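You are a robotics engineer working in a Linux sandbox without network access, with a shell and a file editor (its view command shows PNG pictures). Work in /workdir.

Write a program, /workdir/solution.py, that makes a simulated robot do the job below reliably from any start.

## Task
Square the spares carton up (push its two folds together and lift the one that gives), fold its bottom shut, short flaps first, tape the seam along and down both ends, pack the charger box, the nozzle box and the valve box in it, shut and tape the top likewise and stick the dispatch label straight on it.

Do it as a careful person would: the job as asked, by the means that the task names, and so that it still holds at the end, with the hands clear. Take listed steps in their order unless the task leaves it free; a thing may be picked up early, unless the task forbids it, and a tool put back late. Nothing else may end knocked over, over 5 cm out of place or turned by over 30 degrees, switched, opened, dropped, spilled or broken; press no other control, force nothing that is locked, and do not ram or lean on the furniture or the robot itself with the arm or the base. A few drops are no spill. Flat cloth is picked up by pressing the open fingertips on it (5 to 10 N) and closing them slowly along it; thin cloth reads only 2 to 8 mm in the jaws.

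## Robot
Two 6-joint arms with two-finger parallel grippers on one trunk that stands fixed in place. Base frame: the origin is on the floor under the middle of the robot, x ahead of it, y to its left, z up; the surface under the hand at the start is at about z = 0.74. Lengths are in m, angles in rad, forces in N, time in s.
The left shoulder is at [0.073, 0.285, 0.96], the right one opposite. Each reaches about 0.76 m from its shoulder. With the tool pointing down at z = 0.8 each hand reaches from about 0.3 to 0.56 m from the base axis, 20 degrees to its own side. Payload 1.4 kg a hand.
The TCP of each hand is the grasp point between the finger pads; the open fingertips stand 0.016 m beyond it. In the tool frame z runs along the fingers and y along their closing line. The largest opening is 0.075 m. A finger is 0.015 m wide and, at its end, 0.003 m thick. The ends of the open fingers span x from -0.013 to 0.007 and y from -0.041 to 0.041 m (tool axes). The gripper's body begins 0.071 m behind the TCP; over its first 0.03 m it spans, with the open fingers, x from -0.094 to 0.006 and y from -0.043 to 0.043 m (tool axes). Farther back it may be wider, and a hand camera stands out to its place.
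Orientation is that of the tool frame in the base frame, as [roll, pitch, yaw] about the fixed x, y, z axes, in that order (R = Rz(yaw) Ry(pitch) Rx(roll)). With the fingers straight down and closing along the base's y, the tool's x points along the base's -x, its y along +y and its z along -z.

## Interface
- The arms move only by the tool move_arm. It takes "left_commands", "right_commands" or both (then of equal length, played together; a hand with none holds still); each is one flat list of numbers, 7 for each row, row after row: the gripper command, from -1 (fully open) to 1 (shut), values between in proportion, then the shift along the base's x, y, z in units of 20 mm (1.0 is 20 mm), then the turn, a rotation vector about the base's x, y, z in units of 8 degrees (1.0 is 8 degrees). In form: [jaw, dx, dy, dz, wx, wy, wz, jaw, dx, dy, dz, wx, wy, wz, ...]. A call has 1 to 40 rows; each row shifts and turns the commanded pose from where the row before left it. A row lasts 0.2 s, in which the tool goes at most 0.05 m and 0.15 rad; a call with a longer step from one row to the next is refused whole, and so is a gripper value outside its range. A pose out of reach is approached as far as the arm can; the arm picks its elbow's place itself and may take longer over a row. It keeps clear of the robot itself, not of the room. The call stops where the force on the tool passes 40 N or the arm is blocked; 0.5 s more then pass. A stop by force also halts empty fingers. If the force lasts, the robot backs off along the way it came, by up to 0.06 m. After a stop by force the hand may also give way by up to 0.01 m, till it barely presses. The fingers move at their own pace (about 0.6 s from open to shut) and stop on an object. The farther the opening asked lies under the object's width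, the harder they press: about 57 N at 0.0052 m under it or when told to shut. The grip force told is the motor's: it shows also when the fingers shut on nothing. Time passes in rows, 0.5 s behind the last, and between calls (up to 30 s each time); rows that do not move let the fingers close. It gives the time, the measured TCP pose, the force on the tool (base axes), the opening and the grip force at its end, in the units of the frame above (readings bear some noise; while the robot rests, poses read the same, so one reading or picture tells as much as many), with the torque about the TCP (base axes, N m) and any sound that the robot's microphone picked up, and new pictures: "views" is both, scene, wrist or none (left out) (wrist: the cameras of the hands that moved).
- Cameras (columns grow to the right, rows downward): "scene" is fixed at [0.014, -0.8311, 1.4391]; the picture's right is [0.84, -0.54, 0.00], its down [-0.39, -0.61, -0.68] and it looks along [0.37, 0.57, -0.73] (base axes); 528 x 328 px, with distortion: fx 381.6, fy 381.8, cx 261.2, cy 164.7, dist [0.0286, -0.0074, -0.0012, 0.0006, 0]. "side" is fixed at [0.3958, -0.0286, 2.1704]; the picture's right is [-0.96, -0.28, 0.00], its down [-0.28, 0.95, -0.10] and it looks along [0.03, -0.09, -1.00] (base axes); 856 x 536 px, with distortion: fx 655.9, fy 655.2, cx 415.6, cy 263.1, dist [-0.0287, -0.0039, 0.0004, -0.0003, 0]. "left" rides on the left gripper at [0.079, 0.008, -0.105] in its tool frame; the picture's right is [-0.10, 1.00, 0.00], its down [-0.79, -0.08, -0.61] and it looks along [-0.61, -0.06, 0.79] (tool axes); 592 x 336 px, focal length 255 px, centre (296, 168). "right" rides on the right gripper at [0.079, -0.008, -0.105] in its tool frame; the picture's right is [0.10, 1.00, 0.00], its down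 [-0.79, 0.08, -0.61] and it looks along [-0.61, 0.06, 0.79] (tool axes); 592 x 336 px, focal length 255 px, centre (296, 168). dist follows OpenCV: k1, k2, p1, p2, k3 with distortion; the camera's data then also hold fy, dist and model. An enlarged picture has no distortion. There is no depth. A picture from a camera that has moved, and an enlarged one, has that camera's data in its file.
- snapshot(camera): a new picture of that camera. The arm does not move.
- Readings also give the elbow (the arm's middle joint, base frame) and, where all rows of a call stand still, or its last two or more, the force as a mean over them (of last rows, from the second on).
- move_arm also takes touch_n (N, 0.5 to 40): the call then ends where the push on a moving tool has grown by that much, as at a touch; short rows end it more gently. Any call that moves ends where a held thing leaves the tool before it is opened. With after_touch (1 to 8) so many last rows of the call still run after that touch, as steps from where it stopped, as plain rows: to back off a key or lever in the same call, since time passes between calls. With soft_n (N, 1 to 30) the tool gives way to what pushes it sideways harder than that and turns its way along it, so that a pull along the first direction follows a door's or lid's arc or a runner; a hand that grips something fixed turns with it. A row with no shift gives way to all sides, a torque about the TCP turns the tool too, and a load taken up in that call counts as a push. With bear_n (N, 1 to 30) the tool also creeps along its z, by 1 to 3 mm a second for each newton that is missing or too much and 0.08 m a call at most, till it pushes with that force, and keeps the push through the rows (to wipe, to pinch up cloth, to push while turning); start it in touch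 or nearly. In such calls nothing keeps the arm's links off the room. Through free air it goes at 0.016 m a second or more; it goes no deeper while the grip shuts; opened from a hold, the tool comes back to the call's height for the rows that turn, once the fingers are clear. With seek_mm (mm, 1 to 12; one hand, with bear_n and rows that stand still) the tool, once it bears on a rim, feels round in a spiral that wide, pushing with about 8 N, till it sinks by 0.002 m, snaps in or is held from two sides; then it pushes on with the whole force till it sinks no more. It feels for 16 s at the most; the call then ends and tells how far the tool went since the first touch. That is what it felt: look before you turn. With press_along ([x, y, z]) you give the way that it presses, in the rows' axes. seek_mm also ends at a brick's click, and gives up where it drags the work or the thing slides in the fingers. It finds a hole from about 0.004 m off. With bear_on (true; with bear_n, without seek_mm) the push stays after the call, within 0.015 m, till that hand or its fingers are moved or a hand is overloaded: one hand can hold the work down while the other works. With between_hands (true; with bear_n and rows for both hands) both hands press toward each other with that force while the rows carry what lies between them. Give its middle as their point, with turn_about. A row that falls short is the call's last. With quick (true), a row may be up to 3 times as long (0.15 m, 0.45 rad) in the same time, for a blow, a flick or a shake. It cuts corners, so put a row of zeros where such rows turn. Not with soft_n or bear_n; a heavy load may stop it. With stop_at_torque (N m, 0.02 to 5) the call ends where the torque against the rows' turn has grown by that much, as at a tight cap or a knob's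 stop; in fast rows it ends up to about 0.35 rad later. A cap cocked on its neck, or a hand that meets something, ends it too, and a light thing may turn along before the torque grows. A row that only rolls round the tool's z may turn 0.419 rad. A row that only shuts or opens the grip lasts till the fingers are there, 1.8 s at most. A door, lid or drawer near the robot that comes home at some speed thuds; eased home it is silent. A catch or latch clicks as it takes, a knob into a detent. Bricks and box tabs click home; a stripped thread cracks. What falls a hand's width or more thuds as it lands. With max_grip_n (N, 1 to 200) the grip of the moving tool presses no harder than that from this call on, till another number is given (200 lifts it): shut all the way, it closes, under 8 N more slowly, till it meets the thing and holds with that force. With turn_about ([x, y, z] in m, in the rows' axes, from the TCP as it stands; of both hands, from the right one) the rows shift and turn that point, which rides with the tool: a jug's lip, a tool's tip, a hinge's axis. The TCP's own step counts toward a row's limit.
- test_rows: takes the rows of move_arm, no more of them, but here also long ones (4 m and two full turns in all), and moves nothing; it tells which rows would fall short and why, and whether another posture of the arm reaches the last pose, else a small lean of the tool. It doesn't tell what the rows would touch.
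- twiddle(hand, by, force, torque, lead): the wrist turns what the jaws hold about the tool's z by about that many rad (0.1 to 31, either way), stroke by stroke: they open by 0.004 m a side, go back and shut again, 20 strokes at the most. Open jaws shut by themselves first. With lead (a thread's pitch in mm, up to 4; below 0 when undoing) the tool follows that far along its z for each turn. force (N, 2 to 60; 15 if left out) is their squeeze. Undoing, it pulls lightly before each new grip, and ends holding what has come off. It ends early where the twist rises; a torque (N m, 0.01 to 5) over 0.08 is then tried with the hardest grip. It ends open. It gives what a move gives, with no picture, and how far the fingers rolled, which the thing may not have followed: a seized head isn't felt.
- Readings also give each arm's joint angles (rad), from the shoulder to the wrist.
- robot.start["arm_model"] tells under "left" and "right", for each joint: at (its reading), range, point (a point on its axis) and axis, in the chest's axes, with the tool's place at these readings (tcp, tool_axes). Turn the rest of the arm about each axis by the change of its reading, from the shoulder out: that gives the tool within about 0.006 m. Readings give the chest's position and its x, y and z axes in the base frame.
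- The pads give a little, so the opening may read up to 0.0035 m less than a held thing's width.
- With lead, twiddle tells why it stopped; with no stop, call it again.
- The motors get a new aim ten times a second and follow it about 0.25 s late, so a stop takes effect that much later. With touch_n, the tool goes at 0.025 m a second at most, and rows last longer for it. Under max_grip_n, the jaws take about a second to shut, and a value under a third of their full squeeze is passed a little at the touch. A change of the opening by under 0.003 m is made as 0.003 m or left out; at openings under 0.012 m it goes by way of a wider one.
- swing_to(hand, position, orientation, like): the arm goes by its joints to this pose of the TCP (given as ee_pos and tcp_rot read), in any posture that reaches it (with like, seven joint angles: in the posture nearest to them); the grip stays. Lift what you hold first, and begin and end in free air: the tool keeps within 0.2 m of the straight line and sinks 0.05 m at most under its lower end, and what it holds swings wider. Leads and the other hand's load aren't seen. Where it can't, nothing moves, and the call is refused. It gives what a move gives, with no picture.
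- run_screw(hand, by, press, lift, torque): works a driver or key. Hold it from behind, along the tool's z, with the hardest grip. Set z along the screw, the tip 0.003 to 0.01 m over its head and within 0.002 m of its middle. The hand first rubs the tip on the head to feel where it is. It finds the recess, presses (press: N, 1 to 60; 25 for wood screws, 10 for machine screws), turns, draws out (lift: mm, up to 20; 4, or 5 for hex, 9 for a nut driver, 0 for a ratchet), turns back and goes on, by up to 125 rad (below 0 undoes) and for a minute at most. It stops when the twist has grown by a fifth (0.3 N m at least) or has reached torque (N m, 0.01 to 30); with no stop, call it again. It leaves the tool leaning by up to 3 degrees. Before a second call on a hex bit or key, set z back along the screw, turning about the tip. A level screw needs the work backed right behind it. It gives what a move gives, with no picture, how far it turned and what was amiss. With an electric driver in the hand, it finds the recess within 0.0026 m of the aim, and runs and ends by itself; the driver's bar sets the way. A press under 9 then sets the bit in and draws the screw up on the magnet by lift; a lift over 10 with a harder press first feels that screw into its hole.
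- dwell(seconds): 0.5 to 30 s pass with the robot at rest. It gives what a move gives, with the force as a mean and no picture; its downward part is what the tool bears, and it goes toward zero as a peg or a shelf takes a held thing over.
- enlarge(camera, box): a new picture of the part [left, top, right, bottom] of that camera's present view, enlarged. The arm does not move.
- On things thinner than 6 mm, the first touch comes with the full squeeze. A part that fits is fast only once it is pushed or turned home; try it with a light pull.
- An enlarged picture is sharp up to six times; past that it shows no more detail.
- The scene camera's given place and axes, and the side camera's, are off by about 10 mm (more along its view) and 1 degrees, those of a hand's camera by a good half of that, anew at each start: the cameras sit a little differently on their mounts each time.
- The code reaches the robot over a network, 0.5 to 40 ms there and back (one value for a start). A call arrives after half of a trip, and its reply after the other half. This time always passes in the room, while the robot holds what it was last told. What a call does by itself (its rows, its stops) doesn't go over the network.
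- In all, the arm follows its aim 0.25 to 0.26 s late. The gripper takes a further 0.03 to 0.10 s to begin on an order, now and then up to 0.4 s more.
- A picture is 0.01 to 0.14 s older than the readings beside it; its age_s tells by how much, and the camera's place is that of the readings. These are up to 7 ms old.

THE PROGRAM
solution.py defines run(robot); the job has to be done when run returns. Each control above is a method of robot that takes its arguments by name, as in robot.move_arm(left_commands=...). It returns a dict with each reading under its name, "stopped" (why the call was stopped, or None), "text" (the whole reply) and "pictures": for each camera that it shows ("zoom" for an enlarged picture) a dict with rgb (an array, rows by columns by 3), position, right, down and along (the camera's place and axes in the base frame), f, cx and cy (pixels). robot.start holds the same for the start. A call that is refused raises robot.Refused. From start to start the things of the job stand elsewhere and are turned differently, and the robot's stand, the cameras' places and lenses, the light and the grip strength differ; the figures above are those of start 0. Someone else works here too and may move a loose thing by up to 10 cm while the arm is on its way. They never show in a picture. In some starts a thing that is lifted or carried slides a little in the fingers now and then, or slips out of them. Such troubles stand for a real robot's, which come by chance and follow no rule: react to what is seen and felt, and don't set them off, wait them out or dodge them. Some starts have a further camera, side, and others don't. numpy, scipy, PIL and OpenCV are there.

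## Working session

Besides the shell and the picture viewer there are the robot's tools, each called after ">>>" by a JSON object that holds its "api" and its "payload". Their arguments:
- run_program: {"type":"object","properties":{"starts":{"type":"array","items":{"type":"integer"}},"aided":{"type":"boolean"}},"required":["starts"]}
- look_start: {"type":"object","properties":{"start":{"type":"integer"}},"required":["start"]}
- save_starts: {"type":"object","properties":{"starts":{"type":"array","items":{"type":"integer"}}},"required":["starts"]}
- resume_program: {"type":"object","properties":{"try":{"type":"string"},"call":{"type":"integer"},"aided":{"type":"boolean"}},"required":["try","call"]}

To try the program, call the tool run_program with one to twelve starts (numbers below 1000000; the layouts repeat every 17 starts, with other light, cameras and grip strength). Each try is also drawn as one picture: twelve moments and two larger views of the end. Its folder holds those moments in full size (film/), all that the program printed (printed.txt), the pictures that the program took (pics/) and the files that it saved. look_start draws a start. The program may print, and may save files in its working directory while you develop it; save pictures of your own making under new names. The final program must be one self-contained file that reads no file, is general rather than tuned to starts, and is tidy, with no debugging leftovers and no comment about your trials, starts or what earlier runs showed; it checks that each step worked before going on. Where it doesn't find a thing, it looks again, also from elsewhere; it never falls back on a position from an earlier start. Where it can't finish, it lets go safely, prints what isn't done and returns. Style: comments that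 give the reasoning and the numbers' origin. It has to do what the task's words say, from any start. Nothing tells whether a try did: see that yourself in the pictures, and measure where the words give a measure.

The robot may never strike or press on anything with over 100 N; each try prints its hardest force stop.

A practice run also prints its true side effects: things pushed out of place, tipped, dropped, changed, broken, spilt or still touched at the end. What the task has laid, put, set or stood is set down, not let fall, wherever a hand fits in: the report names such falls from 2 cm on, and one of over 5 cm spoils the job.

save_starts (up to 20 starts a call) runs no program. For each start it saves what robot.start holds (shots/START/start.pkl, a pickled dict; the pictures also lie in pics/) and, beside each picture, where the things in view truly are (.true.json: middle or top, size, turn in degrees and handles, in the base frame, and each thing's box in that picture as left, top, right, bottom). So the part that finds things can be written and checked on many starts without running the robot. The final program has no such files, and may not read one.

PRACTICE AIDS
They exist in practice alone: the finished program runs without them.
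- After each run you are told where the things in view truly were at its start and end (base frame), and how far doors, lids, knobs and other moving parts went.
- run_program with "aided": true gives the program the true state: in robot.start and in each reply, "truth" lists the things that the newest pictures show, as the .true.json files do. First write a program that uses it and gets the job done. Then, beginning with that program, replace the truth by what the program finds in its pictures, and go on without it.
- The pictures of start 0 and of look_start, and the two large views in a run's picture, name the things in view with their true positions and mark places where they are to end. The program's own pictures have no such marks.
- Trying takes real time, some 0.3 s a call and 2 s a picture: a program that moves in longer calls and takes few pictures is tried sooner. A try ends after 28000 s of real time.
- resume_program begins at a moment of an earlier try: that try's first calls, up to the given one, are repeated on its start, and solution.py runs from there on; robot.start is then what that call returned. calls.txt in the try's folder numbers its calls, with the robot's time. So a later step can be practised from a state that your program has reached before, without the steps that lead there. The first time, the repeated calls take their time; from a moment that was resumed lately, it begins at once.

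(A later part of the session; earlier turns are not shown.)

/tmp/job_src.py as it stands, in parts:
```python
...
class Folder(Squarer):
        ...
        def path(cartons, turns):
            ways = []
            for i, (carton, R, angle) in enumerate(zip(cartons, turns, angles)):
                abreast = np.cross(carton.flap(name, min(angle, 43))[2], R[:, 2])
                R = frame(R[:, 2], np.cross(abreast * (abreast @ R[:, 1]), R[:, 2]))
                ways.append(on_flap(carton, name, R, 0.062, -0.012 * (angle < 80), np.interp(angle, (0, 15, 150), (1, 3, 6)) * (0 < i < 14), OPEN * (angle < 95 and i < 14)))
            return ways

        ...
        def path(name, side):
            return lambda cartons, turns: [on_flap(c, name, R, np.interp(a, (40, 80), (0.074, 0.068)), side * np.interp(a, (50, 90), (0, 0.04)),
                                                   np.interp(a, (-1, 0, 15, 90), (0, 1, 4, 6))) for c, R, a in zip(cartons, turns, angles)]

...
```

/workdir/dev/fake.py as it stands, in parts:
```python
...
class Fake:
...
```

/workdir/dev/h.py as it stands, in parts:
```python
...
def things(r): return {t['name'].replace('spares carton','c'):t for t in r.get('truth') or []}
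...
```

```bash
cd /workdir; sed -n 240,273p src/f_square.py; sed -n 1,60p src/g_flaps.py; cat dev/L dev/fake.py
```

```text
    def plan_rearing(self, carton):
        """The place to stand the tube at and the grip that suit it best, and how well they do."""
        x, y = self.spot()
        goals = [(abs(dx) * 4 + abs(dy) * 4 + abs(twist) / 50, carton.but(x=x + dx, y=y + dy, yaw=WORK_YAW + twist, rests="flaps"))
                 for dx in (-0.02, 0, 0.02, 0.04) for dy in (-0.06, -0.03, 0) for twist in (-10, 0)]
        (goal,), _ = self.choose(lambda goal: min(1, self.room(goal.points(), "carton") / 0.03), goals)

        grips = [(abs(along + 0.04) * 3 + abs(slant - 58) / 100 + lead / 100, along, slant, lead)
                 for along in (-0.04, -0.07) for slant in (45, 58, 70) for lead in (12, 25, 38)]
        grip, ease = self.choose(lambda *grip: self.comfort("left", self.rearing(carton, goal, *grip), "carton"), grips)
        return ease, goal, grip

    def stand_up(self):
        """Stand the open tube on its far end."""
        self.bring(-80, lambda carton: self.plan_rearing(carton)[0])
        rig, left = self.rig, self.arms["left"]
        ease, goal, grip = self.plan_rearing(self.carton)
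        self.note("plan", np.array(grip), ease, goal.centre)
        self.park("right")
        self.travel("left", self.rearing(self.carton, goal, *grip)[0])
        self.glance("carton", "left")
        ways = self.rearing(self.carton, goal, *grip)
        rig.move(speed=0.06, left=ways[:3])
        self.note("grip", rig.grip("left", 0))
        if not left.holds():
            raise Trouble("the flap was missed")
        rig.move(speed=0.08, swivel=23, left=ways[3:-3])
        self.note("up", left.width)
        rig.move(speed=0.05, left=ways[-3:])
        self.things["carton"] = goal.values
        rig.grip("left", 0.045)
        rig.move(speed=0.08, left=left.here().back(0.06).shifted(Z * 0.02))
        self.see_carton(shear=10)


# ---------------------------------------------------------------------------------------------
# Folding the flaps
# ---------------------------------------------------------------------------------------------

SHORTS, LONGS = FLAPS[:2], FLAPS[2:]


def on_flap(carton, name, R, reach, along=0.0, force=0.0, jaw=0.0):
    """Fingertips on a flap's outer face, reach from its hinge and along (u or w) from its middle, pushing it shut."""
    hinge, out, normal = carton.flap(name)
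    return tip_at(hinge + out * reach + carton.wall(name)[1] * along - normal * 0.008, R, jaw, normal * force)


def hand_options(toward, tilt, roll=0, span=(15, 8, 20)):
    """Tool axes round a favourite bearing, tilt and roll, up to two spans from it, each with a cost for how far off it is."""
    steps = np.stack(np.meshgrid(*[np.arange(-2, 3)] * 3), -1).reshape(-1, 3)
    return [(0.03 * step @ step, pointing(*(step * span + (toward, tilt, roll)))) for step in steps]


class Folder(Squarer):
    """Folds the upper flaps."""

    def plan_hands(self, cartons, paths, favourites):
        """Tool axes for hands that work on the carton together. cartons holds the carton at each waypoint,
        paths[hand](cartons, axes) gives a hand's waypoints, and favourites[hand] are its options."""
        axes, beside = {}, None
        for hand, path in paths.items():
            axes[hand], ease = self.plan_turns(hand, lambda turns: path(cartons, turns), favourites[hand], cartons, beside)
            beside = path(cartons, axes[hand])
            self.note("plan", hand, *dict.fromkeys("%d/%d" % (wrap(bearing(R[:, 2]) - self.carton.yaw), np.degrees(np.arccos(-R[2, 2]))) for R in axes[hand]), ease, truth=False)
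            if ease < -0.5:
                raise Trouble(f"the {hand} hand has no room at the carton")
        return axes

    def press(self, ways, brace=None):
        """Take hands through waypoints that push. Creases differ in stiffness, and a fingertip that ran ahead of its flap
        would slide toward the hinge; so each push is corrected by how far the finger stays behind, before it goes on.
        The hand named as brace holds against the pushes."""
        extra, shift = dict.fromkeys(ways, 0.0), dict.fromkeys(ways, np.zeros(3))
        for stage in zip(*ways.values()):
            for _ in range(3):
                goals = {hand: Way(way.p + shift[hand], way.R, way.jaw, unit(way.push) * max(norm(way.push) + extra[hand], 0.5)) for hand, way in zip(ways, stage)}
                if brace:
                    here = self.arms[brace].here()
                    goals[brace] = Way(here.p, here.R, None, -sum(way.push for way in goals.values()) * vec(1, 1, 0))
                self.rig.move(speed=0.06, **goals)
                misses = {hand: self.arms[hand].miss() + shift[hand] for hand in ways}
                for hand, miss in misses.items():
                    arm, along = self.arms[hand], unit(goals[hand].push)
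                    extra[hand] = np.clip(extra[hand] - 0.7 * miss @ along / (along @ arm.give(arm.q) @ along), -3, 5)
                    shift[hand] = np.clip(shift[hand] - 0.5 * (miss - along * (miss @ along)), -0.012, 0.012)
                if max(map(norm, misses.values())) < 0.009:
                    break
            self.note(" .")
            if max(map(norm, misses.values())) > 0.022:
                raise Trouble("a flap is stuck")

    @staticmethod
#!/bin/bash
# logs of the last run (or run $1), filtered; $2 = tail count; $3 = sed expr
r=${1:-$(ls /workdir/runs | tail -1 | cut -c1-3)}; [ "$r" = . ] && r=$(ls /workdir/runs | tail -1 | cut -c1-3)
for d in /workdir/runs/${r}_*; do echo "== ${d##*/}"; tail -n ${2:-60} $d/log.txt | sed -E 's/ t ((-?[0-4](\.[0-9])?|-),){3}(-?[0-4](\.[0-9])?|-)( |$)/ /; s/ tilt 90//; s/ [bt] (-?0?,){3}-?0?( |$)/ /g' | cut -c1-${3:-220}; done
"""fake robot: follows commands exactly, for dry runs"""
from h import *
class Fake:
    class Refused(Exception): pass
    def __init__(s,n=10):
        s.start=pickle.load(open(f'/workdir/shots/{n}/start.pkl','rb')); s.r=dict(s.start); s.t=0
        tr={}
        for f in glob.glob(f'/workdir/shots/{n}/pics/*.true.json'):
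            d=json.load(open(f)); d=d.get('things',d) if isinstance(d,dict) else d
            for t in d: tr[t['name']]=t
        s.start['truth']=list(tr.values())
    def move_arm(s,**k):
        for h in HANDS:
            if h+'_commands' in k:
                p=np.array(s.r[h+'_ee_pos']); R=Rotation.from_euler('xyz',s.r[h+'_tcp_rot']).as_matrix(); rows=np.reshape(k[h+'_commands'],(-1,7)); assert len(rows)<=40
                for r in rows: p=p+r[1:4]*.02; R=matrix(r[4:]*np.radians(8))@R
                s.r[h+'_ee_pos']=p; s.r[h+'_tcp_rot']=Rotation.from_matrix(R).as_euler('xyz'); s.r[h+'_gripper_width']=(1-r[0])/2*OPEN
        s.t+=len(rows)*.2+.5
        return dict(s.r,stopped=None,text='')
    def snapshot(s,camera): return dict(s.r,text='')
    def enlarge(s,camera,box): return dict(s.r,text='',pictures={'zoom':s.start['pictures'][camera]})
```

View /workdir/start0/pics/000_scene.png

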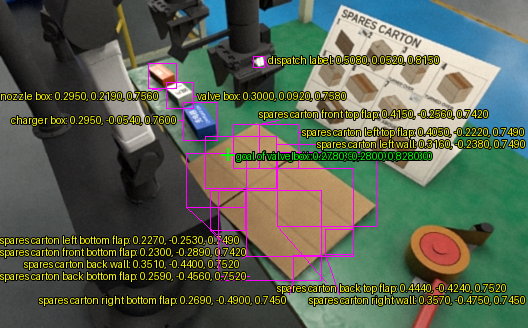

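```bash
cd /workdir; grep -n "def " dev/rig2.py; sed -n '/def gunR/,$p' dev/rig2.py | head -120; sed -n 1,261p src/c_vision.py | grep -n "def \|^class\|^[A-Z_]* =" 
```

```text
3:def fkx(h,q,x):
18:    def __init__(s,robot,layout,state=None):
25:    def save(s):
27:    def qm(s,h): return kin.ik(h,*s.pose(h))[0]
28:    def true(s,h): return fkx(h,s.qm(h),s.cal[h])
29:    def toq(s,h,p,R):
34:    def show(s,h,tag=''):
37:    def qcmd(s,h,q,F=None):
45:    def move(s,left=None,right=None,v=0.15,w=0.6,hold=0,tag='',joint=False,quiet=False,**kw):
98:    def trim(s,*hs):
104:    def resync(s,h):
106:    def park(s,h,q=(-.7,-.3,2.0,1.2,1.57,0)): s.move(**{h:fkx(h,np.array(q),s.cal[h])},joint=True,v=0.2,w=0.7,quiet=True)
108:def gunR(lead,lean):
112:def guntool(g,roller,G):
114:def gunnow(g):
116:def pickgun(g,beta=25,f0=-0.058):
126:def pickrev(g,c,yaw,beta=15,f0=-0.048,turn=15):
128:    def GG(a): f=A(np.cos(D(a)),np.sin(D(a)),0); return np.column_stack([f,np.cross(-Z,f),-Z])
136:def gshow(g,tag=''):
139:def lead_of(gam): return A(np.cos(D(gam)),np.sin(D(gam)),0)
141:def palm(h,C,gam,t,half=0.1235,F=0,jaw=-1):
146:def cstate(g,tag=''):
148:def body(yaw,t):
151:def flapgrip(s,al,side=-1,depth=0.019,half=0.1375):
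154:def standup(g,c0,y0,c1,y1,s=-0.04,al=58,t0=12,shots=False,up=0.1375,dn=0.1375):
156:    def pose(t,lift=0.0):
171:def axes(yaw):
173:def foldR(h,yaw,lean=30,fwd=10):
176:def shortpt(h,c,yaw,hz,phi,r,dw=0,off=0.008):
179:def fR(h,yaw,lean,fwd,psi):
182:def longpt(sg,c,yaw,hz,psi,r,du=0,off=0.008):
186:def cpose(g):
190:def lR(yaw,az,tilt,psi=0):
193:def jawfor(o): return 1-2*o/0.075
194:def foldlong(g,c,yaw,hz,shots=False,tilt=58,az=10,uhold=-0.06,Fh=16):
196:    def nrm(sg,psi): return -sg*w*np.cos(D(psi))-Z*np.sin(D(psi))
197:    def L(psi,o=0.035,du=-0.01,r=0.07,F=0,up=0):
199:    def Rr(psi,du=-0.01,r=0.07,F=0,up=0): return (*tipose(longpt(-1,c,yaw,hz,psi,r,du)+Z*up,RR),1,F*nrm(-1,psi))
211:def foldlong(g,c,yaw,hz,shots=False,tilt=58,az=8,uhold=-0.05,Fh=13):
213:    def nrm(sg,psi): return -sg*w*np.cos(D(psi))-Z*np.sin(D(psi))
214:    def L(psi,du=0,r=0.072,F=0,up=0,o=0): return (*tipose(longpt(1,c,yaw,hz,psi,r,du,0.007)+Z*up,RL),jawfor(o),F*nrm(1,psi))
215:    def Rr(psi,du=0,r=0.072,F=0,up=0): return (*tipose(longpt(-1,c,yaw,hz,psi,r,du,0.009)+Z*up,RR),1,F*nrm(-1,psi))
225:    def hold(F,up=0): return (*tipose(A(*c,hz+0.008+up)+u*uhold,RL),jawfor(0.04),-Z*F)
229:def fest(g,h):
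237:def tshow(g,c,yaw,tag=''):
240:def gunfit(g,G0=None):
246:    def res(x):
250:def regrip(g):
def gunR(lead,lean):
    """gun axes (f,l,axis) for travel direction lead (horizontal); lean 0: points down, 90: points against the travel"""
    lead=unit(lead); f=-Z*np.cos(D(lean))-lead*np.sin(D(lean)); l=lead*np.cos(D(lean))-Z*np.sin(D(lean))
    return np.column_stack([f,l,np.cross(f,l)])
def guntool(g,roller,G):
    gp,T=g.mem['grip']; return (np.asarray(roller)+G@(gp-ROLLER),G@T)
def gunnow(g):
    gp,T=g.mem['grip']; p,R=g.true('right'); G=R@T.T; return p+G@(ROLLER-gp),G
def pickgun(g,beta=25,f0=-0.058):
    h='right'
    t=g.things()['red tape gun']; a=D(t['yaw']); f=A(np.cos(a),np.sin(a),0); l=np.cross(-Z,f); c=np.array(t['centre'])
    G=np.column_stack([f,l,-Z]); gp=A(f0,0.0175,0.004); b=D(beta); T=frame(A(np.sin(b),0,np.cos(b)),x=-X)
    g.mem['grip']=(gp,T); p=c+G@gp; R=G@T; g.mem['gunhome']=(p,R)
    g.move(right=(p-R[:,2]*0.1,R,-0.5),joint=True,v=0.2)
    g.move(right=(p-R[:,2]*0.03,R)); g.move(right=(p,R),v=0.05)
    g.move(right=(p,R,1),hold=5)
    g.load[h]=(0.55,T.T@(A(0.015,0,0)-gp))
    g.move(right=(p+Z*0.12,R),v=0.08)
def pickrev(g,c,yaw,beta=15,f0=-0.048,turn=15):
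    h='right'
    def GG(a): f=A(np.cos(D(a)),np.sin(D(a)),0); return np.column_stack([f,np.cross(-Z,f),-Z])
    gp=A(f0,0.0175,0.002); b=D(beta); T=frame(A(np.sin(b),0,np.cos(b)),x=X)
    g.mem['grip']=(gp,T); p=np.array(c)+GG(yaw)@gp; R=GG(yaw+turn)@T; g.mem['gunhome']=(p,R)
    g.move(right=(p-R[:,2]*0.1,R,-0.7,np.zeros(3)),joint=True,v=0.2,quiet=True)
    g.move(right=(p-R[:,2]*0.03,R),quiet=True); g.move(right=(p,R),v=0.05)
    g.move(right=(p,R,1),hold=5)
    g.load[h]=(0.55,T.T@(A(0.015,0,0)-gp)); g.fpt[h]=T.T@(ROLLER-gp)
    g.move(right=(p+Z*0.12,R),v=0.08)
def gshow(g,tag=''):
    r,G=gunnow(g); t=g.things().get('red tape gun')
    g.log(tag,'roller',r,'axis',G[:,2],'lean %.0f'%np.degrees(np.arctan2(-G[2,1],-G[2,0])),'F',np.round(g.r['right_ft_force']).astype(int),'w%.1f'%(g.r['right_gripper_width']*1e3),'' if t is None else ('dtruth',np.round((np.array(t['centre'])-(r-G@ROLLER))*1e3)))
def lead_of(gam): return A(np.cos(D(gam)),np.sin(D(gam)),0)
PALM={'left':(60,-1,20),'right':(45,1,12)}
def palm(h,C,gam,t,half=0.1235,F=0,jaw=-1):
    inw,side,n0=PALM[h]; lead=lead_of(gam); w=np.cross(lead,Z); i=lead if h=='right' else -lead
    n=D(n0+t); z=i*np.sin(D(inw))+(w*np.cos(n)-Z*np.sin(n))*np.cos(D(inw)); R=frame(z,x=i*side)
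    edge=(0.007 if side>0 else -0.013)
    return (*tipose(C-i*half-R[:,0]*edge,R),jaw,i*F)
def cstate(g,tag=''):
    g.call('snapshot',camera='side'); g.truth(tag)
def body(yaw,t):
    u=A(np.cos(D(yaw)),np.sin(D(yaw)),0); w=np.cross(Z,u)
    return rot(-u,D(t))@np.column_stack([u,w,Z])
def flapgrip(s,al,side=-1,depth=0.019,half=0.1375):
    z=A(np.sin(D(al)),np.cos(D(al)),0); x=side*A(np.cos(D(al)),-np.sin(D(al)),0)
    return A(s,-half+depth,0.087),frame(z,x=x)
def standup(g,c0,y0,c1,y1,s=-0.04,al=58,t0=12,shots=False,up=0.1375,dn=0.1375):
    gp,T=flapgrip(s,al,half=up)
    def pose(t,lift=0.0):
        f=t/90; B=body(y0+(y1-y0)*f,t); hh=0.74+dn*np.sin(D(t))+0.0885*np.cos(D(t))+lift
        c=np.r_[np.array(c0[:2])*(1-f)+np.array(c1[:2])*f,hh]
        return c+B@gp,body(y0+(y1-y0)*f,t0+t*(90-t0)/90)@T
    p,R=pose(0); w=body(y0,0)[:,1]
    g.move(left=(p-w*0.06+Z*0.06,R,-1),joint=True,v=0.2,quiet=True)
    g.move(left=(p-w*0.06,R),quiet=True); g.move(left=(p,R),v=0.06)
    if shots: g.shot('pre',p)
    g.move(left=(p,R,1),hold=4)
    g.move(left=[pose(t,0.015) for t in range(5,46,10)],v=0.08,w=0.4)
    if shots: g.shot('45',p)
    g.move(left=[pose(t,0.015) for t in range(50,91,10)],v=0.08,w=0.4)
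    if shots: g.shot('90',p)
    p,R=pose(90); g.move(left=(p,R),v=0.04)
    g.move(left=(p,R,-0.2),hold=3); g.move(left=(p+Z*0.02-R[:,2]*0.06,R),v=0.08)
def axes(yaw):
    u=A(np.cos(D(yaw)),np.sin(D(yaw)),0); return u,np.cross(Z,u)
def foldR(h,yaw,lean=30,fwd=10):
    u,w=axes(yaw); i=u if h=='left' else -u
    return frame(-Z+i*np.tan(D(lean))+w*np.tan(D(fwd)),x=-i)
def shortpt(h,c,yaw,hz,phi,r,dw=0,off=0.008):
    u,w=axes(yaw); i=u if h=='left' else -u; a=D(phi)
    return A(c[0],c[1],hz)-i*0.1218+w*dw+r*(Z*np.cos(a)+i*np.sin(a))+off*(Z*np.sin(a)-i*np.cos(a))
def fR(h,yaw,lean,fwd,psi):
    u,w=axes(yaw); i=u if h=='left' else -u
    return frame(-Z+i*np.tan(D(lean))+w*np.tan(D(fwd)),x=-i*np.cos(D(psi))-w*np.sin(D(psi)))
def longpt(sg,c,yaw,hz,psi,r,du=0,off=0.008):
    """sg=-1 near flap, +1 far flap"""
    u,w=axes(yaw); i=-sg*w; a=D(psi)
    return A(c[0],c[1],hz)-i*0.0868+u*du+r*(Z*np.cos(a)+i*np.sin(a))+off*(Z*np.sin(a)-i*np.cos(a))
def cpose(g):
    g.call('snapshot',camera='side'); g.truth(); t=g.things().get('c inside')
    if t is None: return g.mem['cp']
    g.mem['cp']=(A(*t['top'][:2]),t['yaw']); return g.mem['cp']
def lR(yaw,az,tilt,psi=0):
    u,w=axes(yaw); d=u*np.cos(D(az))+w*np.sin(D(az)); z=d*np.sin(D(tilt))-Z*np.cos(D(tilt))
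    return frame(z,x=-d)@rot(Z,D(psi))
def jawfor(o): return 1-2*o/0.075
def foldlong(g,c,yaw,hz,shots=False,tilt=58,az=10,uhold=-0.06,Fh=16):
    u,w=axes(yaw); RL=lR(yaw,az,tilt); RR=lR(yaw,125,42); n=RL[:,1]*np.sign(RL[:,1]@w)
    def nrm(sg,psi): return -sg*w*np.cos(D(psi))-Z*np.sin(D(psi))
    def L(psi,o=0.035,du=-0.01,r=0.07,F=0,up=0):
        return (*tipose(longpt(1,c,yaw,hz,psi,r,du,0.004)-n*o/2+Z*up,RL),jawfor(o),F*nrm(1,psi))
    def Rr(psi,du=-0.01,r=0.07,F=0,up=0): return (*tipose(longpt(-1,c,yaw,hz,psi,r,du)+Z*up,RR),1,F*nrm(-1,psi))
    g.move(left=L(-12,0.05,up=0.05),right=Rr(-30,up=0.02),joint=True,quiet=True)
    g.move(left=L(-12,0.05),right=Rr(-15),v=0.08)
    if shots: g.shot('pre',A(*c,.95))
    g.move(left=[L(p,F=f) for p,f in((0,0),(15,1.5),(30,3),(40,4))],right=[Rr(p,F=f) for p,f in((0,0),(15,1.5),(30,3),(40,4))],v=0.05)
    if shots: g.shot('40',A(*c,.95))
    g.move(left=[L(p,du=d,F=5) for p,d in((42,-.015),(45,-.025),(50,-.04))],right=[Rr(p,du=d,F=f,r=r) for p,d,f,r in((55,0,5,.07),(72,.02,6,.065),(90,.04,9,.06))],v=0.05)
    if shots: g.shot('near',A(*c,.95))
    hold=(*tipose(A(*c,hz+0.008)+u*uhold,RL),-1,-Z*Fh)
    g.move(left=[L(62,du=uhold,F=6),L(72,0.075,du=uhold,F=7,r=.06),hold],v=0.05)
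    if shots: g.shot('both',A(*c,.95))
    g.move(right=[Rr(90,.04,.06),Rr(90,.06,.03,up=0.08)])
def foldlong(g,c,yaw,hz,shots=False,tilt=58,az=8,uhold=-0.05,Fh=13):
    u,w=axes(yaw); RL=lR(yaw,az,tilt); RR=lR(yaw,125,42)
    def nrm(sg,psi): return -sg*w*np.cos(D(psi))-Z*np.sin(D(psi))
    def L(psi,du=0,r=0.072,F=0,up=0,o=0): return (*tipose(longpt(1,c,yaw,hz,psi,r,du,0.007)+Z*up,RL),jawfor(o),F*nrm(1,psi))
    def Rr(psi,du=0,r=0.072,F=0,up=0): return (*tipose(longpt(-1,c,yaw,hz,psi,r,du,0.009)+Z*up,RR),1,F*nrm(-1,psi))
    g.move(left=L(-20,up=0.05),right=Rr(-30,up=0.02),joint=True,quiet=True)
    g.move(left=L(-20),right=Rr(-20),v=0.08); g.trim('left','right')
    if shots: g.shot('pre',A(*c,.95))
    seq=((0,0,0),(10,4,0),(20,6,0),(35,6,0),(50,6,0))
    g.move(left=[L(p,F=f) for p,f,d in seq],right=[Rr(p,F=f) for p,f,d in seq],v=0.05)
    if shots: g.shot('50',A(*c,.95))
    seq=((62,6,.015),(76,7,.03),(90,8,.04))
    g.move(left=[L(p,-d,F=f,r=.067) for p,f,d in seq],right=[Rr(p,d,F=f,r=.067) for p,f,d in seq],v=0.05)
    if shots: g.shot('90',A(*c,.95))
    def hold(F,up=0): return (*tipose(A(*c,hz+0.008+up)+u*uhold,RL),jawfor(0.04),-Z*F)
    g.move(left=[L(84,-.04,F=5,r=.067),hold(5,0.006),hold(Fh)],v=0.03)
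    if shots: g.shot('both',A(*c,.95))
6:FIXED_SPREAD = np.repeat([0.012, 0.018], 3)     # a fixed camera is off by about 10 mm and 1 degree
8:PAINTS = {"card": ((23, 52), (0.17, 2), 0.10), "table": ((95, 182), (0.10, 2), 0.05),
14:def ramp(value, at, width):
18:def sample(image, uv, outside=0.0):
22:class View:
25:    def __init__(self, camera, picture, arms, errors):
38:    def pose(self, error=None):
46:    def project(self, points, pose=None):
51:    def paint(self, name):
63:    def sees(self, points, border=4):
83:    def contrast(self, a, b):
95:    def outline(self, parts):
124:    def edges(self, uv, outward, paints, reach):
149:class Fit(dict):
153:    def merit(self):
157:def fit(views, model, guess, spread, reaches=(0.02, 0.012, 0.006, 0.004, 0.003)):
163:    def unpack(x):
167:    def corners(values):
209:def search(views, model, guess, span, twist, step=0.012):
227:CELL = 0.004
228:PLAN = np.stack(np.meshgrid(np.arange(0.05, 0.95, CELL), np.arange(-0.95, 0.6, CELL), indexing="ij"), -1)
231:def plan_view(views, paint, height):
243:def rectangles(views, paint, height, size, rim=0.012, allowed=True, wanted=3):
```

```bash
cd /workdir; cat src/c_vision.py
```

```text
# ---------------------------------------------------------------------------------------------
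# Seeing: models made of convex parts are laid over the pictures, and fitted by their outlines
# ---------------------------------------------------------------------------------------------

FIXED_SPREAD = np.repeat([0.012, 0.018], 3)     # a fixed camera is off by about 10 mm and 1 degree
# Hue (degrees), saturation and brightness of each paint. Glare pales a colour but keeps its hue.
PAINTS = {"card": ((23, 52), (0.17, 2), 0.10), "table": ((95, 182), (0.10, 2), 0.05),
          "blue": ((209, 245), (0.24, 2), 0.20), "orange": ((6, 27), (0.30, 2), 0.20),
          "red": ((-25, 12), (0.28, 2), 0.15), "roll": ((22, 46), (0.36, 2), 0.12),
          "white": ((-999, 999), (-1, 0.19), 0.50)}


def ramp(value, at, width):
    return np.clip((value - at) / width + 0.5, 0, 1)


def sample(image, uv, outside=0.0):
    return map_coordinates(image, [uv[..., 1], uv[..., 0]], order=1, cval=outside)


class View:
    """One picture (without distortion), and the posture that the robot had in it."""

    def __init__(self, camera, picture, arms, errors):
        self.camera, self.arms, self.errors = camera, arms, errors
        self.rgb = np.asarray(picture["rgb"], np.uint8)
        self.size = np.array(self.rgb.shape[1::-1])
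        self.f, self.middle = picture["f"], vec(picture["cx"], picture["cy"])
        self.postures = {name: (arm.q, arm.width) for name, arm in arms.items()}
        self.place = np.array(picture["position"], float)
        self.axes = Rotation.from_matrix(np.column_stack([picture[k] for k in ("right", "down", "along")])).as_matrix()
        if camera in arms:      # a hand's camera is kept in tool axes
            p, R = arms[camera].chain(arms[camera].q)[:2]
            self.place, self.axes = (self.place - p) @ R, R.T @ self.axes
        self.maps, self.screens = {}, []        # screens: the other things, which may hide what is sought

    def pose(self, error=None):
        e = self.errors[self.camera] if error is None else error
        place, axes = self.place + e[-6:-3], matrix(e[-3:]) @ self.axes
        if self.camera in self.arms:
            p, R, _ = self.arms[self.camera].true(self.postures[self.camera][0], e)
            return p + R @ place, R @ axes
        return place, axes

    def project(self, points, pose=None):
        place, axes = pose or self.pose()
        local = (points - place) @ axes
        return self.middle + self.f * local[..., :2] / np.maximum(local[..., 2:], 1e-3)

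    def paint(self, name):
        """How much each pixel looks like this paint, 0 to 1; "thing" is all that is not table."""
        if name == "thing":
            return 1 - self.paint("table")
        if name not in self.maps:
            hue, saturation, value = cv2.split(cv2.cvtColor(cv2.GaussianBlur(self.rgb / np.float32(255), (0, 0), 0.7), cv2.COLOR_RGB2HSV))
            hue = (hue + 60) % 360 - 60
            (h0, h1), (s0, s1), v0 = PAINTS[name]
            self.maps[name] = (ramp(hue, h0, 6) * ramp(hue, h1, -6) * ramp(saturation, s0, 0.08)
                               * ramp(saturation, s1, -0.08) * ramp(value, v0, 0.08))
        return self.maps[name]

    def sees(self, points, border=4):
        """Which points lie in the picture with nothing in front of them."""
        place, axes = pose = self.pose()
        if "robot" not in self.maps:
            u, v = np.meshgrid(*[np.arange(2, n + 4, 4) for n in self.size])
            rays = unit(np.dstack([(np.dstack([u, v]) - self.middle) / self.f, np.ones(u.shape)]) @ axes.T)
            spheres = np.vstack([self.arms[name].spheres(q, width, False) for name, (q, width) in self.postures.items()]
                                + [beads((-0.04, 0, 0.75), (-0.04, 0, 1.5), 0.05, 0.05, 14)])
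            depth = np.full(u.shape, 9.0)
            for centre, radius in zip(spheres[:, :3] - place, spheres[:, 3] + 0.002):
                if norm(centre) > radius + 0.03:    # nearer than that is the camera's own stalk
                    depth[rays @ centre > np.sqrt(centre @ centre - radius ** 2)] = norm(centre) - radius
            if self.camera in self.arms:            # the rail of the fingers crosses the bottom of a hand's picture
                depth[(v > 252) & (np.abs(u - self.middle[0]) < 200)] = 0
            self.maps["robot"] = depth
        uv = self.project(points, pose)
        cell = (np.clip(uv, 0, self.size - 1) // 4).astype(int)
        seen = ((uv > border) & (uv < self.size - 1 - border)).all(-1) & (self.maps["robot"][cell[..., 1], cell[..., 0]] > norm(points - place))
        return seen & ~np.any([block.hides(place, points) for block in self.screens], axis=0)

    def contrast(self, a, b):
        """How clearly an edge shows along the lines from a to b (rows of points), summed over those that are in view.
        Each counts from -0.4 (no edge) to 0.6."""
        if "slope" not in self.maps:
            shade = np.log(cv2.GaussianBlur(np.float32(self.rgb[..., 0]), (0, 0), 1.0) + 15)
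            self.maps["slope"] = [cv2.Sobel(shade, -1, *order) / 8 for order in ((1, 0), (0, 1))]
        points = a[..., None, :] + np.linspace(0.06, 0.94, 16)[:, None] * (b - a)[..., None, :]
        uv = self.project(points)
        across = unit(uv[..., -1:, :] - uv[..., :1, :] + 1e-9)[..., ::-1] * vec(1, -1)
        slope = np.abs(sum(sample(m, uv) * across[..., k] for k, m in enumerate(self.maps["slope"])))
        return ((slope / (slope + 0.03) - 0.4) * self.sees(points)).sum(-1)

    def outline(self, parts):
        """Points along the visible outlines of parts [(corners, paint)], about 7 pixels apart.
        Each is a mix of two corners (a row of weights), with its outward direction and its paint."""
        place, _ = pose = self.pose()
        corners = np.vstack([c for c, _ in parts])
        cones, weights, normals, paints, first = [], [], [], [], 0
        for points, paint in parts:
            # The faces of the hull of a part and the camera that meet at the camera graze the part's outline.
            hull = ConvexHull(np.vstack([points, place]), qhull_options="QJ")
            grazing = (hull.simplices == len(points)).any(1)
            cones.append((hull.equations[grazing, :3], paint))
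            for (i, j, _), normal in zip(np.sort(hull.simplices[grazing]), cones[-1][0]):
                count = min(int(self.f * norm(unit(points[i] - place) - unit(points[j] - place)) / 7 + 0.5), 30)
                mix = np.zeros((count, len(corners)))
                mix[:, first + i] = (np.arange(count) + 0.5) / max(count, 1)
                mix[:, first + j] = 1 - mix[:, first + i]
                weights += [mix]
                normals += [normal] * count
                paints += [paint] * count
            first += len(points)
        weights, normals, paints = np.vstack(weights), np.reshape(normals, (-1, 3)), np.array(paints, str)
        points = weights @ corners
        keep = self.sees(points)
        for pixels in (1.5, 4):     # no other part of the same paint may lie just outside
            rays = unit(points - place) + normals * pixels / self.f
            for planes, paint in cones:
                keep &= ~((rays @ planes.T < 0).all(1) & (paints == paint))
        return weights[keep], normals[keep], paints[keep]

    def edges(self, uv, outward, paints, reach):
        """Seek the end of the paint within reach pixels of each point; gives how far out it lies, and whether it was found."""
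        span = int(reach.max(initial=0)) + 4
        steps = np.arange(-span, span + 1)
        line = uv[:, None] + steps[:, None] * outward[:, None]
        amount = np.zeros(line.shape[:2])
        for paint in set(paints):
            amount[paints == paint] = sample(self.paint(paint), line[paints == paint], np.nan)
        inside = (amount[:, :-6] + amount[:, 1:-5] + amount[:, 2:-4]) / 3
        outside = (amount[:, 4:-2] + amount[:, 5:-1] + amount[:, 6:]) / 3
        drop, far = np.nan_to_num(inside - outside), np.abs(steps[3:-3]) / reach[:, None]
        best = np.argmax(np.where(far <= 1, drop - 0.3 * far, -9), 1)
        found, offset = drop[np.arange(len(uv)), best] > 0.5, steps[3:-3][best].astype(float)
        # Finer than a pixel: the colour's share of the inside colour, summed across the edge.
        for _ in range(2):
            line = uv[:, None] + (offset[:, None] + np.arange(-2.5, 2.6, 0.5))[..., None] * outward[:, None]
            colour = np.stack([sample(self.rgb[..., k].astype(np.float32), line) for k in range(3)], -1)
            colour = colour - 0.8 * colour.mean(-1, keepdims=True)      # shadows hug edges, so brightness counts little
            colour = colour - colour[:, -2:].mean(1, keepdims=True)
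            step = colour[:, :2].mean(1, keepdims=True)
            share = np.clip((colour * step).sum(-1) / ((step ** 2).sum(-1) + 1), 0, 1)
            offset += np.clip(share[:, 2:-2].sum(1) * 0.5 - 1.75, -1, 1)
        return offset, found


class Fit(dict):
    """Fitted values by name. Of the outline's points, seen are in view and count lie on an edge; support is their share."""
    support, count, seen = 0.0, 0, 0

    def merit(self):
        return self.support * min(self.count, 150)


def fit(views, model, guess, spread, reaches=(0.02, 0.012, 0.006, 0.004, 0.003)):
    """Fit the values named in spread so that the outlines of model(values) lie on edges in all views.
    A camera's name among them stands for that camera's errors. Each round seeks edges within its reach (m)."""
    sizes = [np.size(s) for s in spread.values()]
    names, scale = np.repeat(list(spread), sizes), np.hstack(list(spread.values()))

    def unpack(x):
        changes = np.split(x * scale, np.cumsum(sizes)[:-1])
        return Fit(guess, **{k: guess[k] + d.reshape(np.shape(guess[k])) for k, d in zip(spread, changes)})

    def corners(values):
        return np.vstack([c for c, _ in model(values)])

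    cameras = {view.camera for view in views}
    x = np.zeros(len(scale))
    for reach in reaches:
        values = unpack(x)
        parts, now = model(values), corners(values)
        nudged = [unpack(x + 0.01 * e) for e in np.eye(len(x))]
        moved = [None if name in cameras else corners(v) for name, v in zip(names, nudged)]
        rows, misses, ranges, seen = [np.zeros((0, len(x)))], [[]], [[]], 0
        for view in views:
            if view.camera in spread:
                view.errors[view.camera][:] = values[view.camera]
            pose = view.pose()
            weights, normals, paints = view.outline(parts)
            uv, outward = view.project(weights @ now, pose), unit((normals @ pose[1])[:, :2])
            pixels = np.clip(reach * view.f / norm(weights @ now - pose[0]), 2.5, 50)
            offset, found = view.edges(uv, outward, paints, pixels)
            weights, outward, uv, seen = weights[found], outward[found], uv[found], seen + len(found)
            row = np.zeros((len(uv), len(x)))
            for i, name in enumerate(names):
                if name == view.camera:
                    row[:, i] = ((view.project(weights @ now, view.pose(nudged[i][name])) - uv) * outward).sum(1) / 0.01
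                elif name not in cameras:
                    row[:, i] = ((view.project(weights @ moved[i], pose) - uv) * outward).sum(1) / 0.01
            rows.append(row), misses.append(offset[found]), ranges.append(pixels[found])
        J, miss, slack = np.vstack(rows), np.hstack(misses), np.hstack(ranges) / 4
        step = np.zeros(len(x))
        for widen in (4, 2, 1, 1):
            # Points far off count less. Neighbours share their errors, so one counts as 3 pixels unsure.
            weight = 1 / (9 + slack ** 2) / (1 + ((miss - J @ step) / (slack * widen)) ** 2)
            step = np.linalg.solve(J.T @ (J * weight[:, None]) + np.eye(len(x)), J.T @ (miss * weight) - x)
        x = x + step
    result = unpack(x)
    result.count = int((np.abs(miss - J @ step) < np.maximum(2 * slack, 1.5)).sum())
    result.support, result.seen = result.count / max(seen, 1), seen
    for camera in cameras & set(spread):
        views[0].errors[camera][:] = result[camera]
    return result


def search(views, model, guess, span, twist, step=0.012):
    """The x, y and yaw within span and twist of guess at which the model's paint best fills its outline and ends there."""
    parts, middle = model(guess), vec(guess["x"], guess["y"], 0)
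    shifts = np.stack(np.meshgrid(*[np.arange(-span, span + 1e-6, step)] * 2, [0]), -1).reshape(-1, 1, 3)
    turns = np.arange(-twist, twist + 1, 5)
    scores = np.zeros((len(turns), len(shifts)))
    for view in views:
        weights, normals, paints = (a[::2] for a in view.outline(parts))
        points, pose = weights @ np.vstack([c for c, _ in parts]) - middle, view.pose()
        for i, angle in enumerate(turns):
            for out in vec(-2, -0.8, 0.8, 2) * step:
                uv = view.project(middle + shifts + (points + out * normals) @ turn(Z, angle).T, pose)
                for paint in set(paints):
                    scores[i] -= np.sign(out) * sample(view.paint(paint), uv[:, paints == paint], 0.3).sum(1) / max(len(points), 20)
    i, j = np.unravel_index(scores.argmax(), scores.shape)
    return dict(guess, x=guess["x"] + shifts[j, 0, 0], y=guess["y"] + shifts[j, 0, 1], yaw=guess["yaw"] + turns[i])


CELL = 0.004
PLAN = np.stack(np.meshgrid(np.arange(0.05, 0.95, CELL), np.arange(-0.95, 0.6, CELL), indexing="ij"), -1)


def plan_view(views, paint, height):
    """A map of the table from above: how much of the paint the views show on a level plane, and how many see each cell."""
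    points = np.dstack([PLAN, np.full(PLAN.shape[:2], height)])
    total, count = np.zeros((2,) + PLAN.shape[:2])
    for view in views:
        # Grazing views smear tall things far across the plane.
        seen = view.sees(points) & (unit(points - view.pose()[0])[..., 2] < -0.4)
        total[seen] += sample(view.paint(paint), view.project(points[seen]))
        count += seen
    return total / np.maximum(count, 1), count


def rectangles(views, paint, height, size, rim=0.012, allowed=True, wanted=3):
    """The best places [(score, x, y, yaw)] for a level rectangle of this paint, with none of it on a rim round it."""
    amount, count = plan_view(views, paint, height)
    evidence = np.float32((2 * amount - 1) * (count > 0))
    reach = int((norm(size) / 2 + 1.5 * rim) / CELL)
    offsets = np.stack(np.meshgrid(*[np.arange(-reach, reach + 1) * CELL] * 2, indexing="ij"), -1)
    yaws, scores = np.arange(-180, 0, 6), []
    for yaw in yaws:
        beyond = (np.abs(offsets @ turn(Z, yaw)[:2, :2]) - np.divide(size, 2)).max(-1)
        inner, outer = beyond < 0, (beyond >= 0) & (beyond < rim)
        scores.append(cv2.filter2D(evidence, -1, np.float32(0.6 * inner / inner.sum() - 0.4 * outer / outer.sum()), borderType=cv2.BORDER_CONSTANT))
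    best, which = np.where(allowed, np.max(scores, 0), -1), np.argmax(scores, 0)
    found = []
    for _ in range(wanted):
        cell = np.unravel_index(best.argmax(), best.shape)
        found.append((best[cell], *PLAN[cell], yaws[which[cell]]))
        best[norm(PLAN - PLAN[cell]) < min(size)] = -1
    return found
```

```bash
cd /workdir; dev/M 058 40 200; python - <<'E'
import sys; sys.path.insert(0,'dev')
from fake import *
for n in range(17):
    try: f=Fake(n)
    except Exception as e: print(n,'-'); continue
    T=things(f.start); g=T.get('red tape gun'); l=T.get('dispatch label')
    print(n, g and (g['centre'][:2],g['yaw']), l and (l['centre'][:2],l['yaw']),[ (k[:3],T[k]['centre'][:2],round(T[k]['yaw'])) for k in BOXES if k in T])
E
```

```text
== 058_start13
[190 201s] plan left 8/52 8/58 0.778 | |
[190 201s] plan right 125/42 0.79 | |
[197 217s] glance carton 89 88 near -1 far -12 x 0.384 y -0.186 yaw -66 shear 88 (0.63 277) | sh 88 b 90,87,-0,-10 0.308,-0.217 yaw -67
. sh 88 b 90,87,1.4,-8.7 0.306,-0.218 yaw -66 | l [-3 -1 -6] [-2 1 1] r [3 -1 -3] [0 0 2]
. sh 88 b 90,87,5.8,-2.1 0.305,-0.218 yaw -66 | l [-4 -2 -8] [-3 0 1] r [-2 0 -5] [1 0 1]
. sh 88 b 90,87,10,13 0.309,-0.217 yaw -67 | l [-7 -6 -12] [-3 1 1] r [-2 0 -6] [3 1 1]
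. sh 88 b 90,87,12,19 0.324,-0.220 yaw -60 | l [4 5 -9] [-4 -1 0] r [-4 -3 -9] [3 1 1]
. sh 89 b 90,87,26,32 0.325,-0.220 yaw -61 | l [4 12 -14] [-5 -3 -2] r [-9 -7 -18] [5 2 0]
. sh 89 b 90,88,37,61 0.326,-0.220 yaw -61 | l [-8 4 -21] [-3 0 -1] r [-11 -5 -14] [3 1 0]
. sh 89 b 90,88,45,64 0.326,-0.220 yaw -61 | l [1 1 -11] [-3 2 -1] r [-14 8 -10] [3 -2 -3]
. sh 89 b 90,89,57,79 0.326,-0.220 yaw -61 | l [-3 4 -14] [-2 1 -1] r [-19 12 -11] [2 -3 -6]
. sh 89 b 90,90,76,90 0.326,-0.220 yaw -61 | l [-1 2 -11] [-2 3 -1] r [-25 14 -12] [1 -4 -7]
[231 242s] held | sh 89 b 90,90,80,90 t 1.2,-,5.8,-3.3 0.318,-0.225 yaw -61 | l [14 12 -4] [-2 -1 -10]
[231 242s] DONE fold_longs
[231 242s] cpu 3
0 None ([0.508, 0.052], -117.0) [('cha', [0.295, -0.054], 86), ('noz', [0.295, 0.219], 100), ('val', [0.3, 0.092], -172)]
1 None ([0.556, 0.089], -90.0) [('cha', [0.313, 0.063], 89), ('noz', [0.445, 0.061], 128), ('val', [0.363, 0.286], 166)]
2 None ([0.53, 0.02], -90.0) [('cha', [0.471, 0.163], 59), ('noz', [0.304, 0.056], 134), ('val', [0.292, 0.18], 37)]
3 None ([0.574, 0.115], -123.0) [('cha', [0.498, 0.296], -161), ('noz', [0.401, 0.066], -152), ('val', [0.604, 0.239], -175)]
4 None ([0.63, 0.07], -90.0) [('cha', [0.402, 0.14], -97), ('noz', [0.519, 0.137], -25), ('val', [0.545, 0.242], 143)]
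5 None ([0.545, 0.111], -108.0) [('cha', [0.341, 0.161], -58), ('noz', [0.45, 0.173], -93), ('val', [0.425, 0.288], 66)]
6 None ([0.58, -0.03], -90.0) [('cha', [0.357, 0.078], 63), ('noz', [0.484, -0.009], 44), ('val', [0.469, 0.169], 58)]
7 None ([0.364, 0.084], -92.0) [('cha', [0.205, 0.171], -97), ('noz', [0.425, 0.226], -19), ('val', [0.565, 0.156], 74)]
8 None ([0.381, 0.084], -86.0) [('cha', [0.525, 0.242], -161), ('noz', [0.248, 0.149], 68), ('val', [0.347, 0.23], 90)]
9 None ([0.63, -0.03], -90.0) [('cha', [0.421, 0.123], 141), ('noz', [0.486, 0.005], 114), ('val', [0.581, 0.149], -85)]
10 ([0.479, -0.576], 10.0) ([0.58, 0.07], -90.0) [('cha', [0.581, 0.213], -68), ('noz', [0.454, 0.089], -167), ('val', [0.403, 0.227], -20)]
11 None ([0.578, 0.09], -119.0) [('cha', [0.301, 0.107], -82), ('noz', [0.459, 0.054], 70), ('val', [0.378, 0.246], 113)]
12 None ([0.589, -0.006], -79.0) [('cha', [0.33, 0.023], -151), ('noz', [0.572, 0.191], 147), ('val', [0.483, -0.001], 110)]
13 None ([0.598, 0.122], -84.0) [('cha', [0.542, 0.272], 33), ('noz', [0.34, 0.076], -5), ('val', [0.349, 0.194], 171)]
14 None ([0.582, 0.055], -94.0) [('cha', [0.344, 0.135], -53), ('noz', [0.465, 0.128], -168), ('val', [0.6, 0.209], 57)]
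15 None ([0.661, 0.017], -105.0) [('cha', [0.349, 0.073], -100), ('noz', [0.549, 0.16], 135), ('val', [0.421, 0.191], 83)]
16 ([0.557, -0.485], 4.0) ([0.629, 0.089], -82.0) [('cha', [0.685, 0.214], 179), ('noz', [0.485, 0.296], 49), ('val', [0.428, 0.122], -2)]
```

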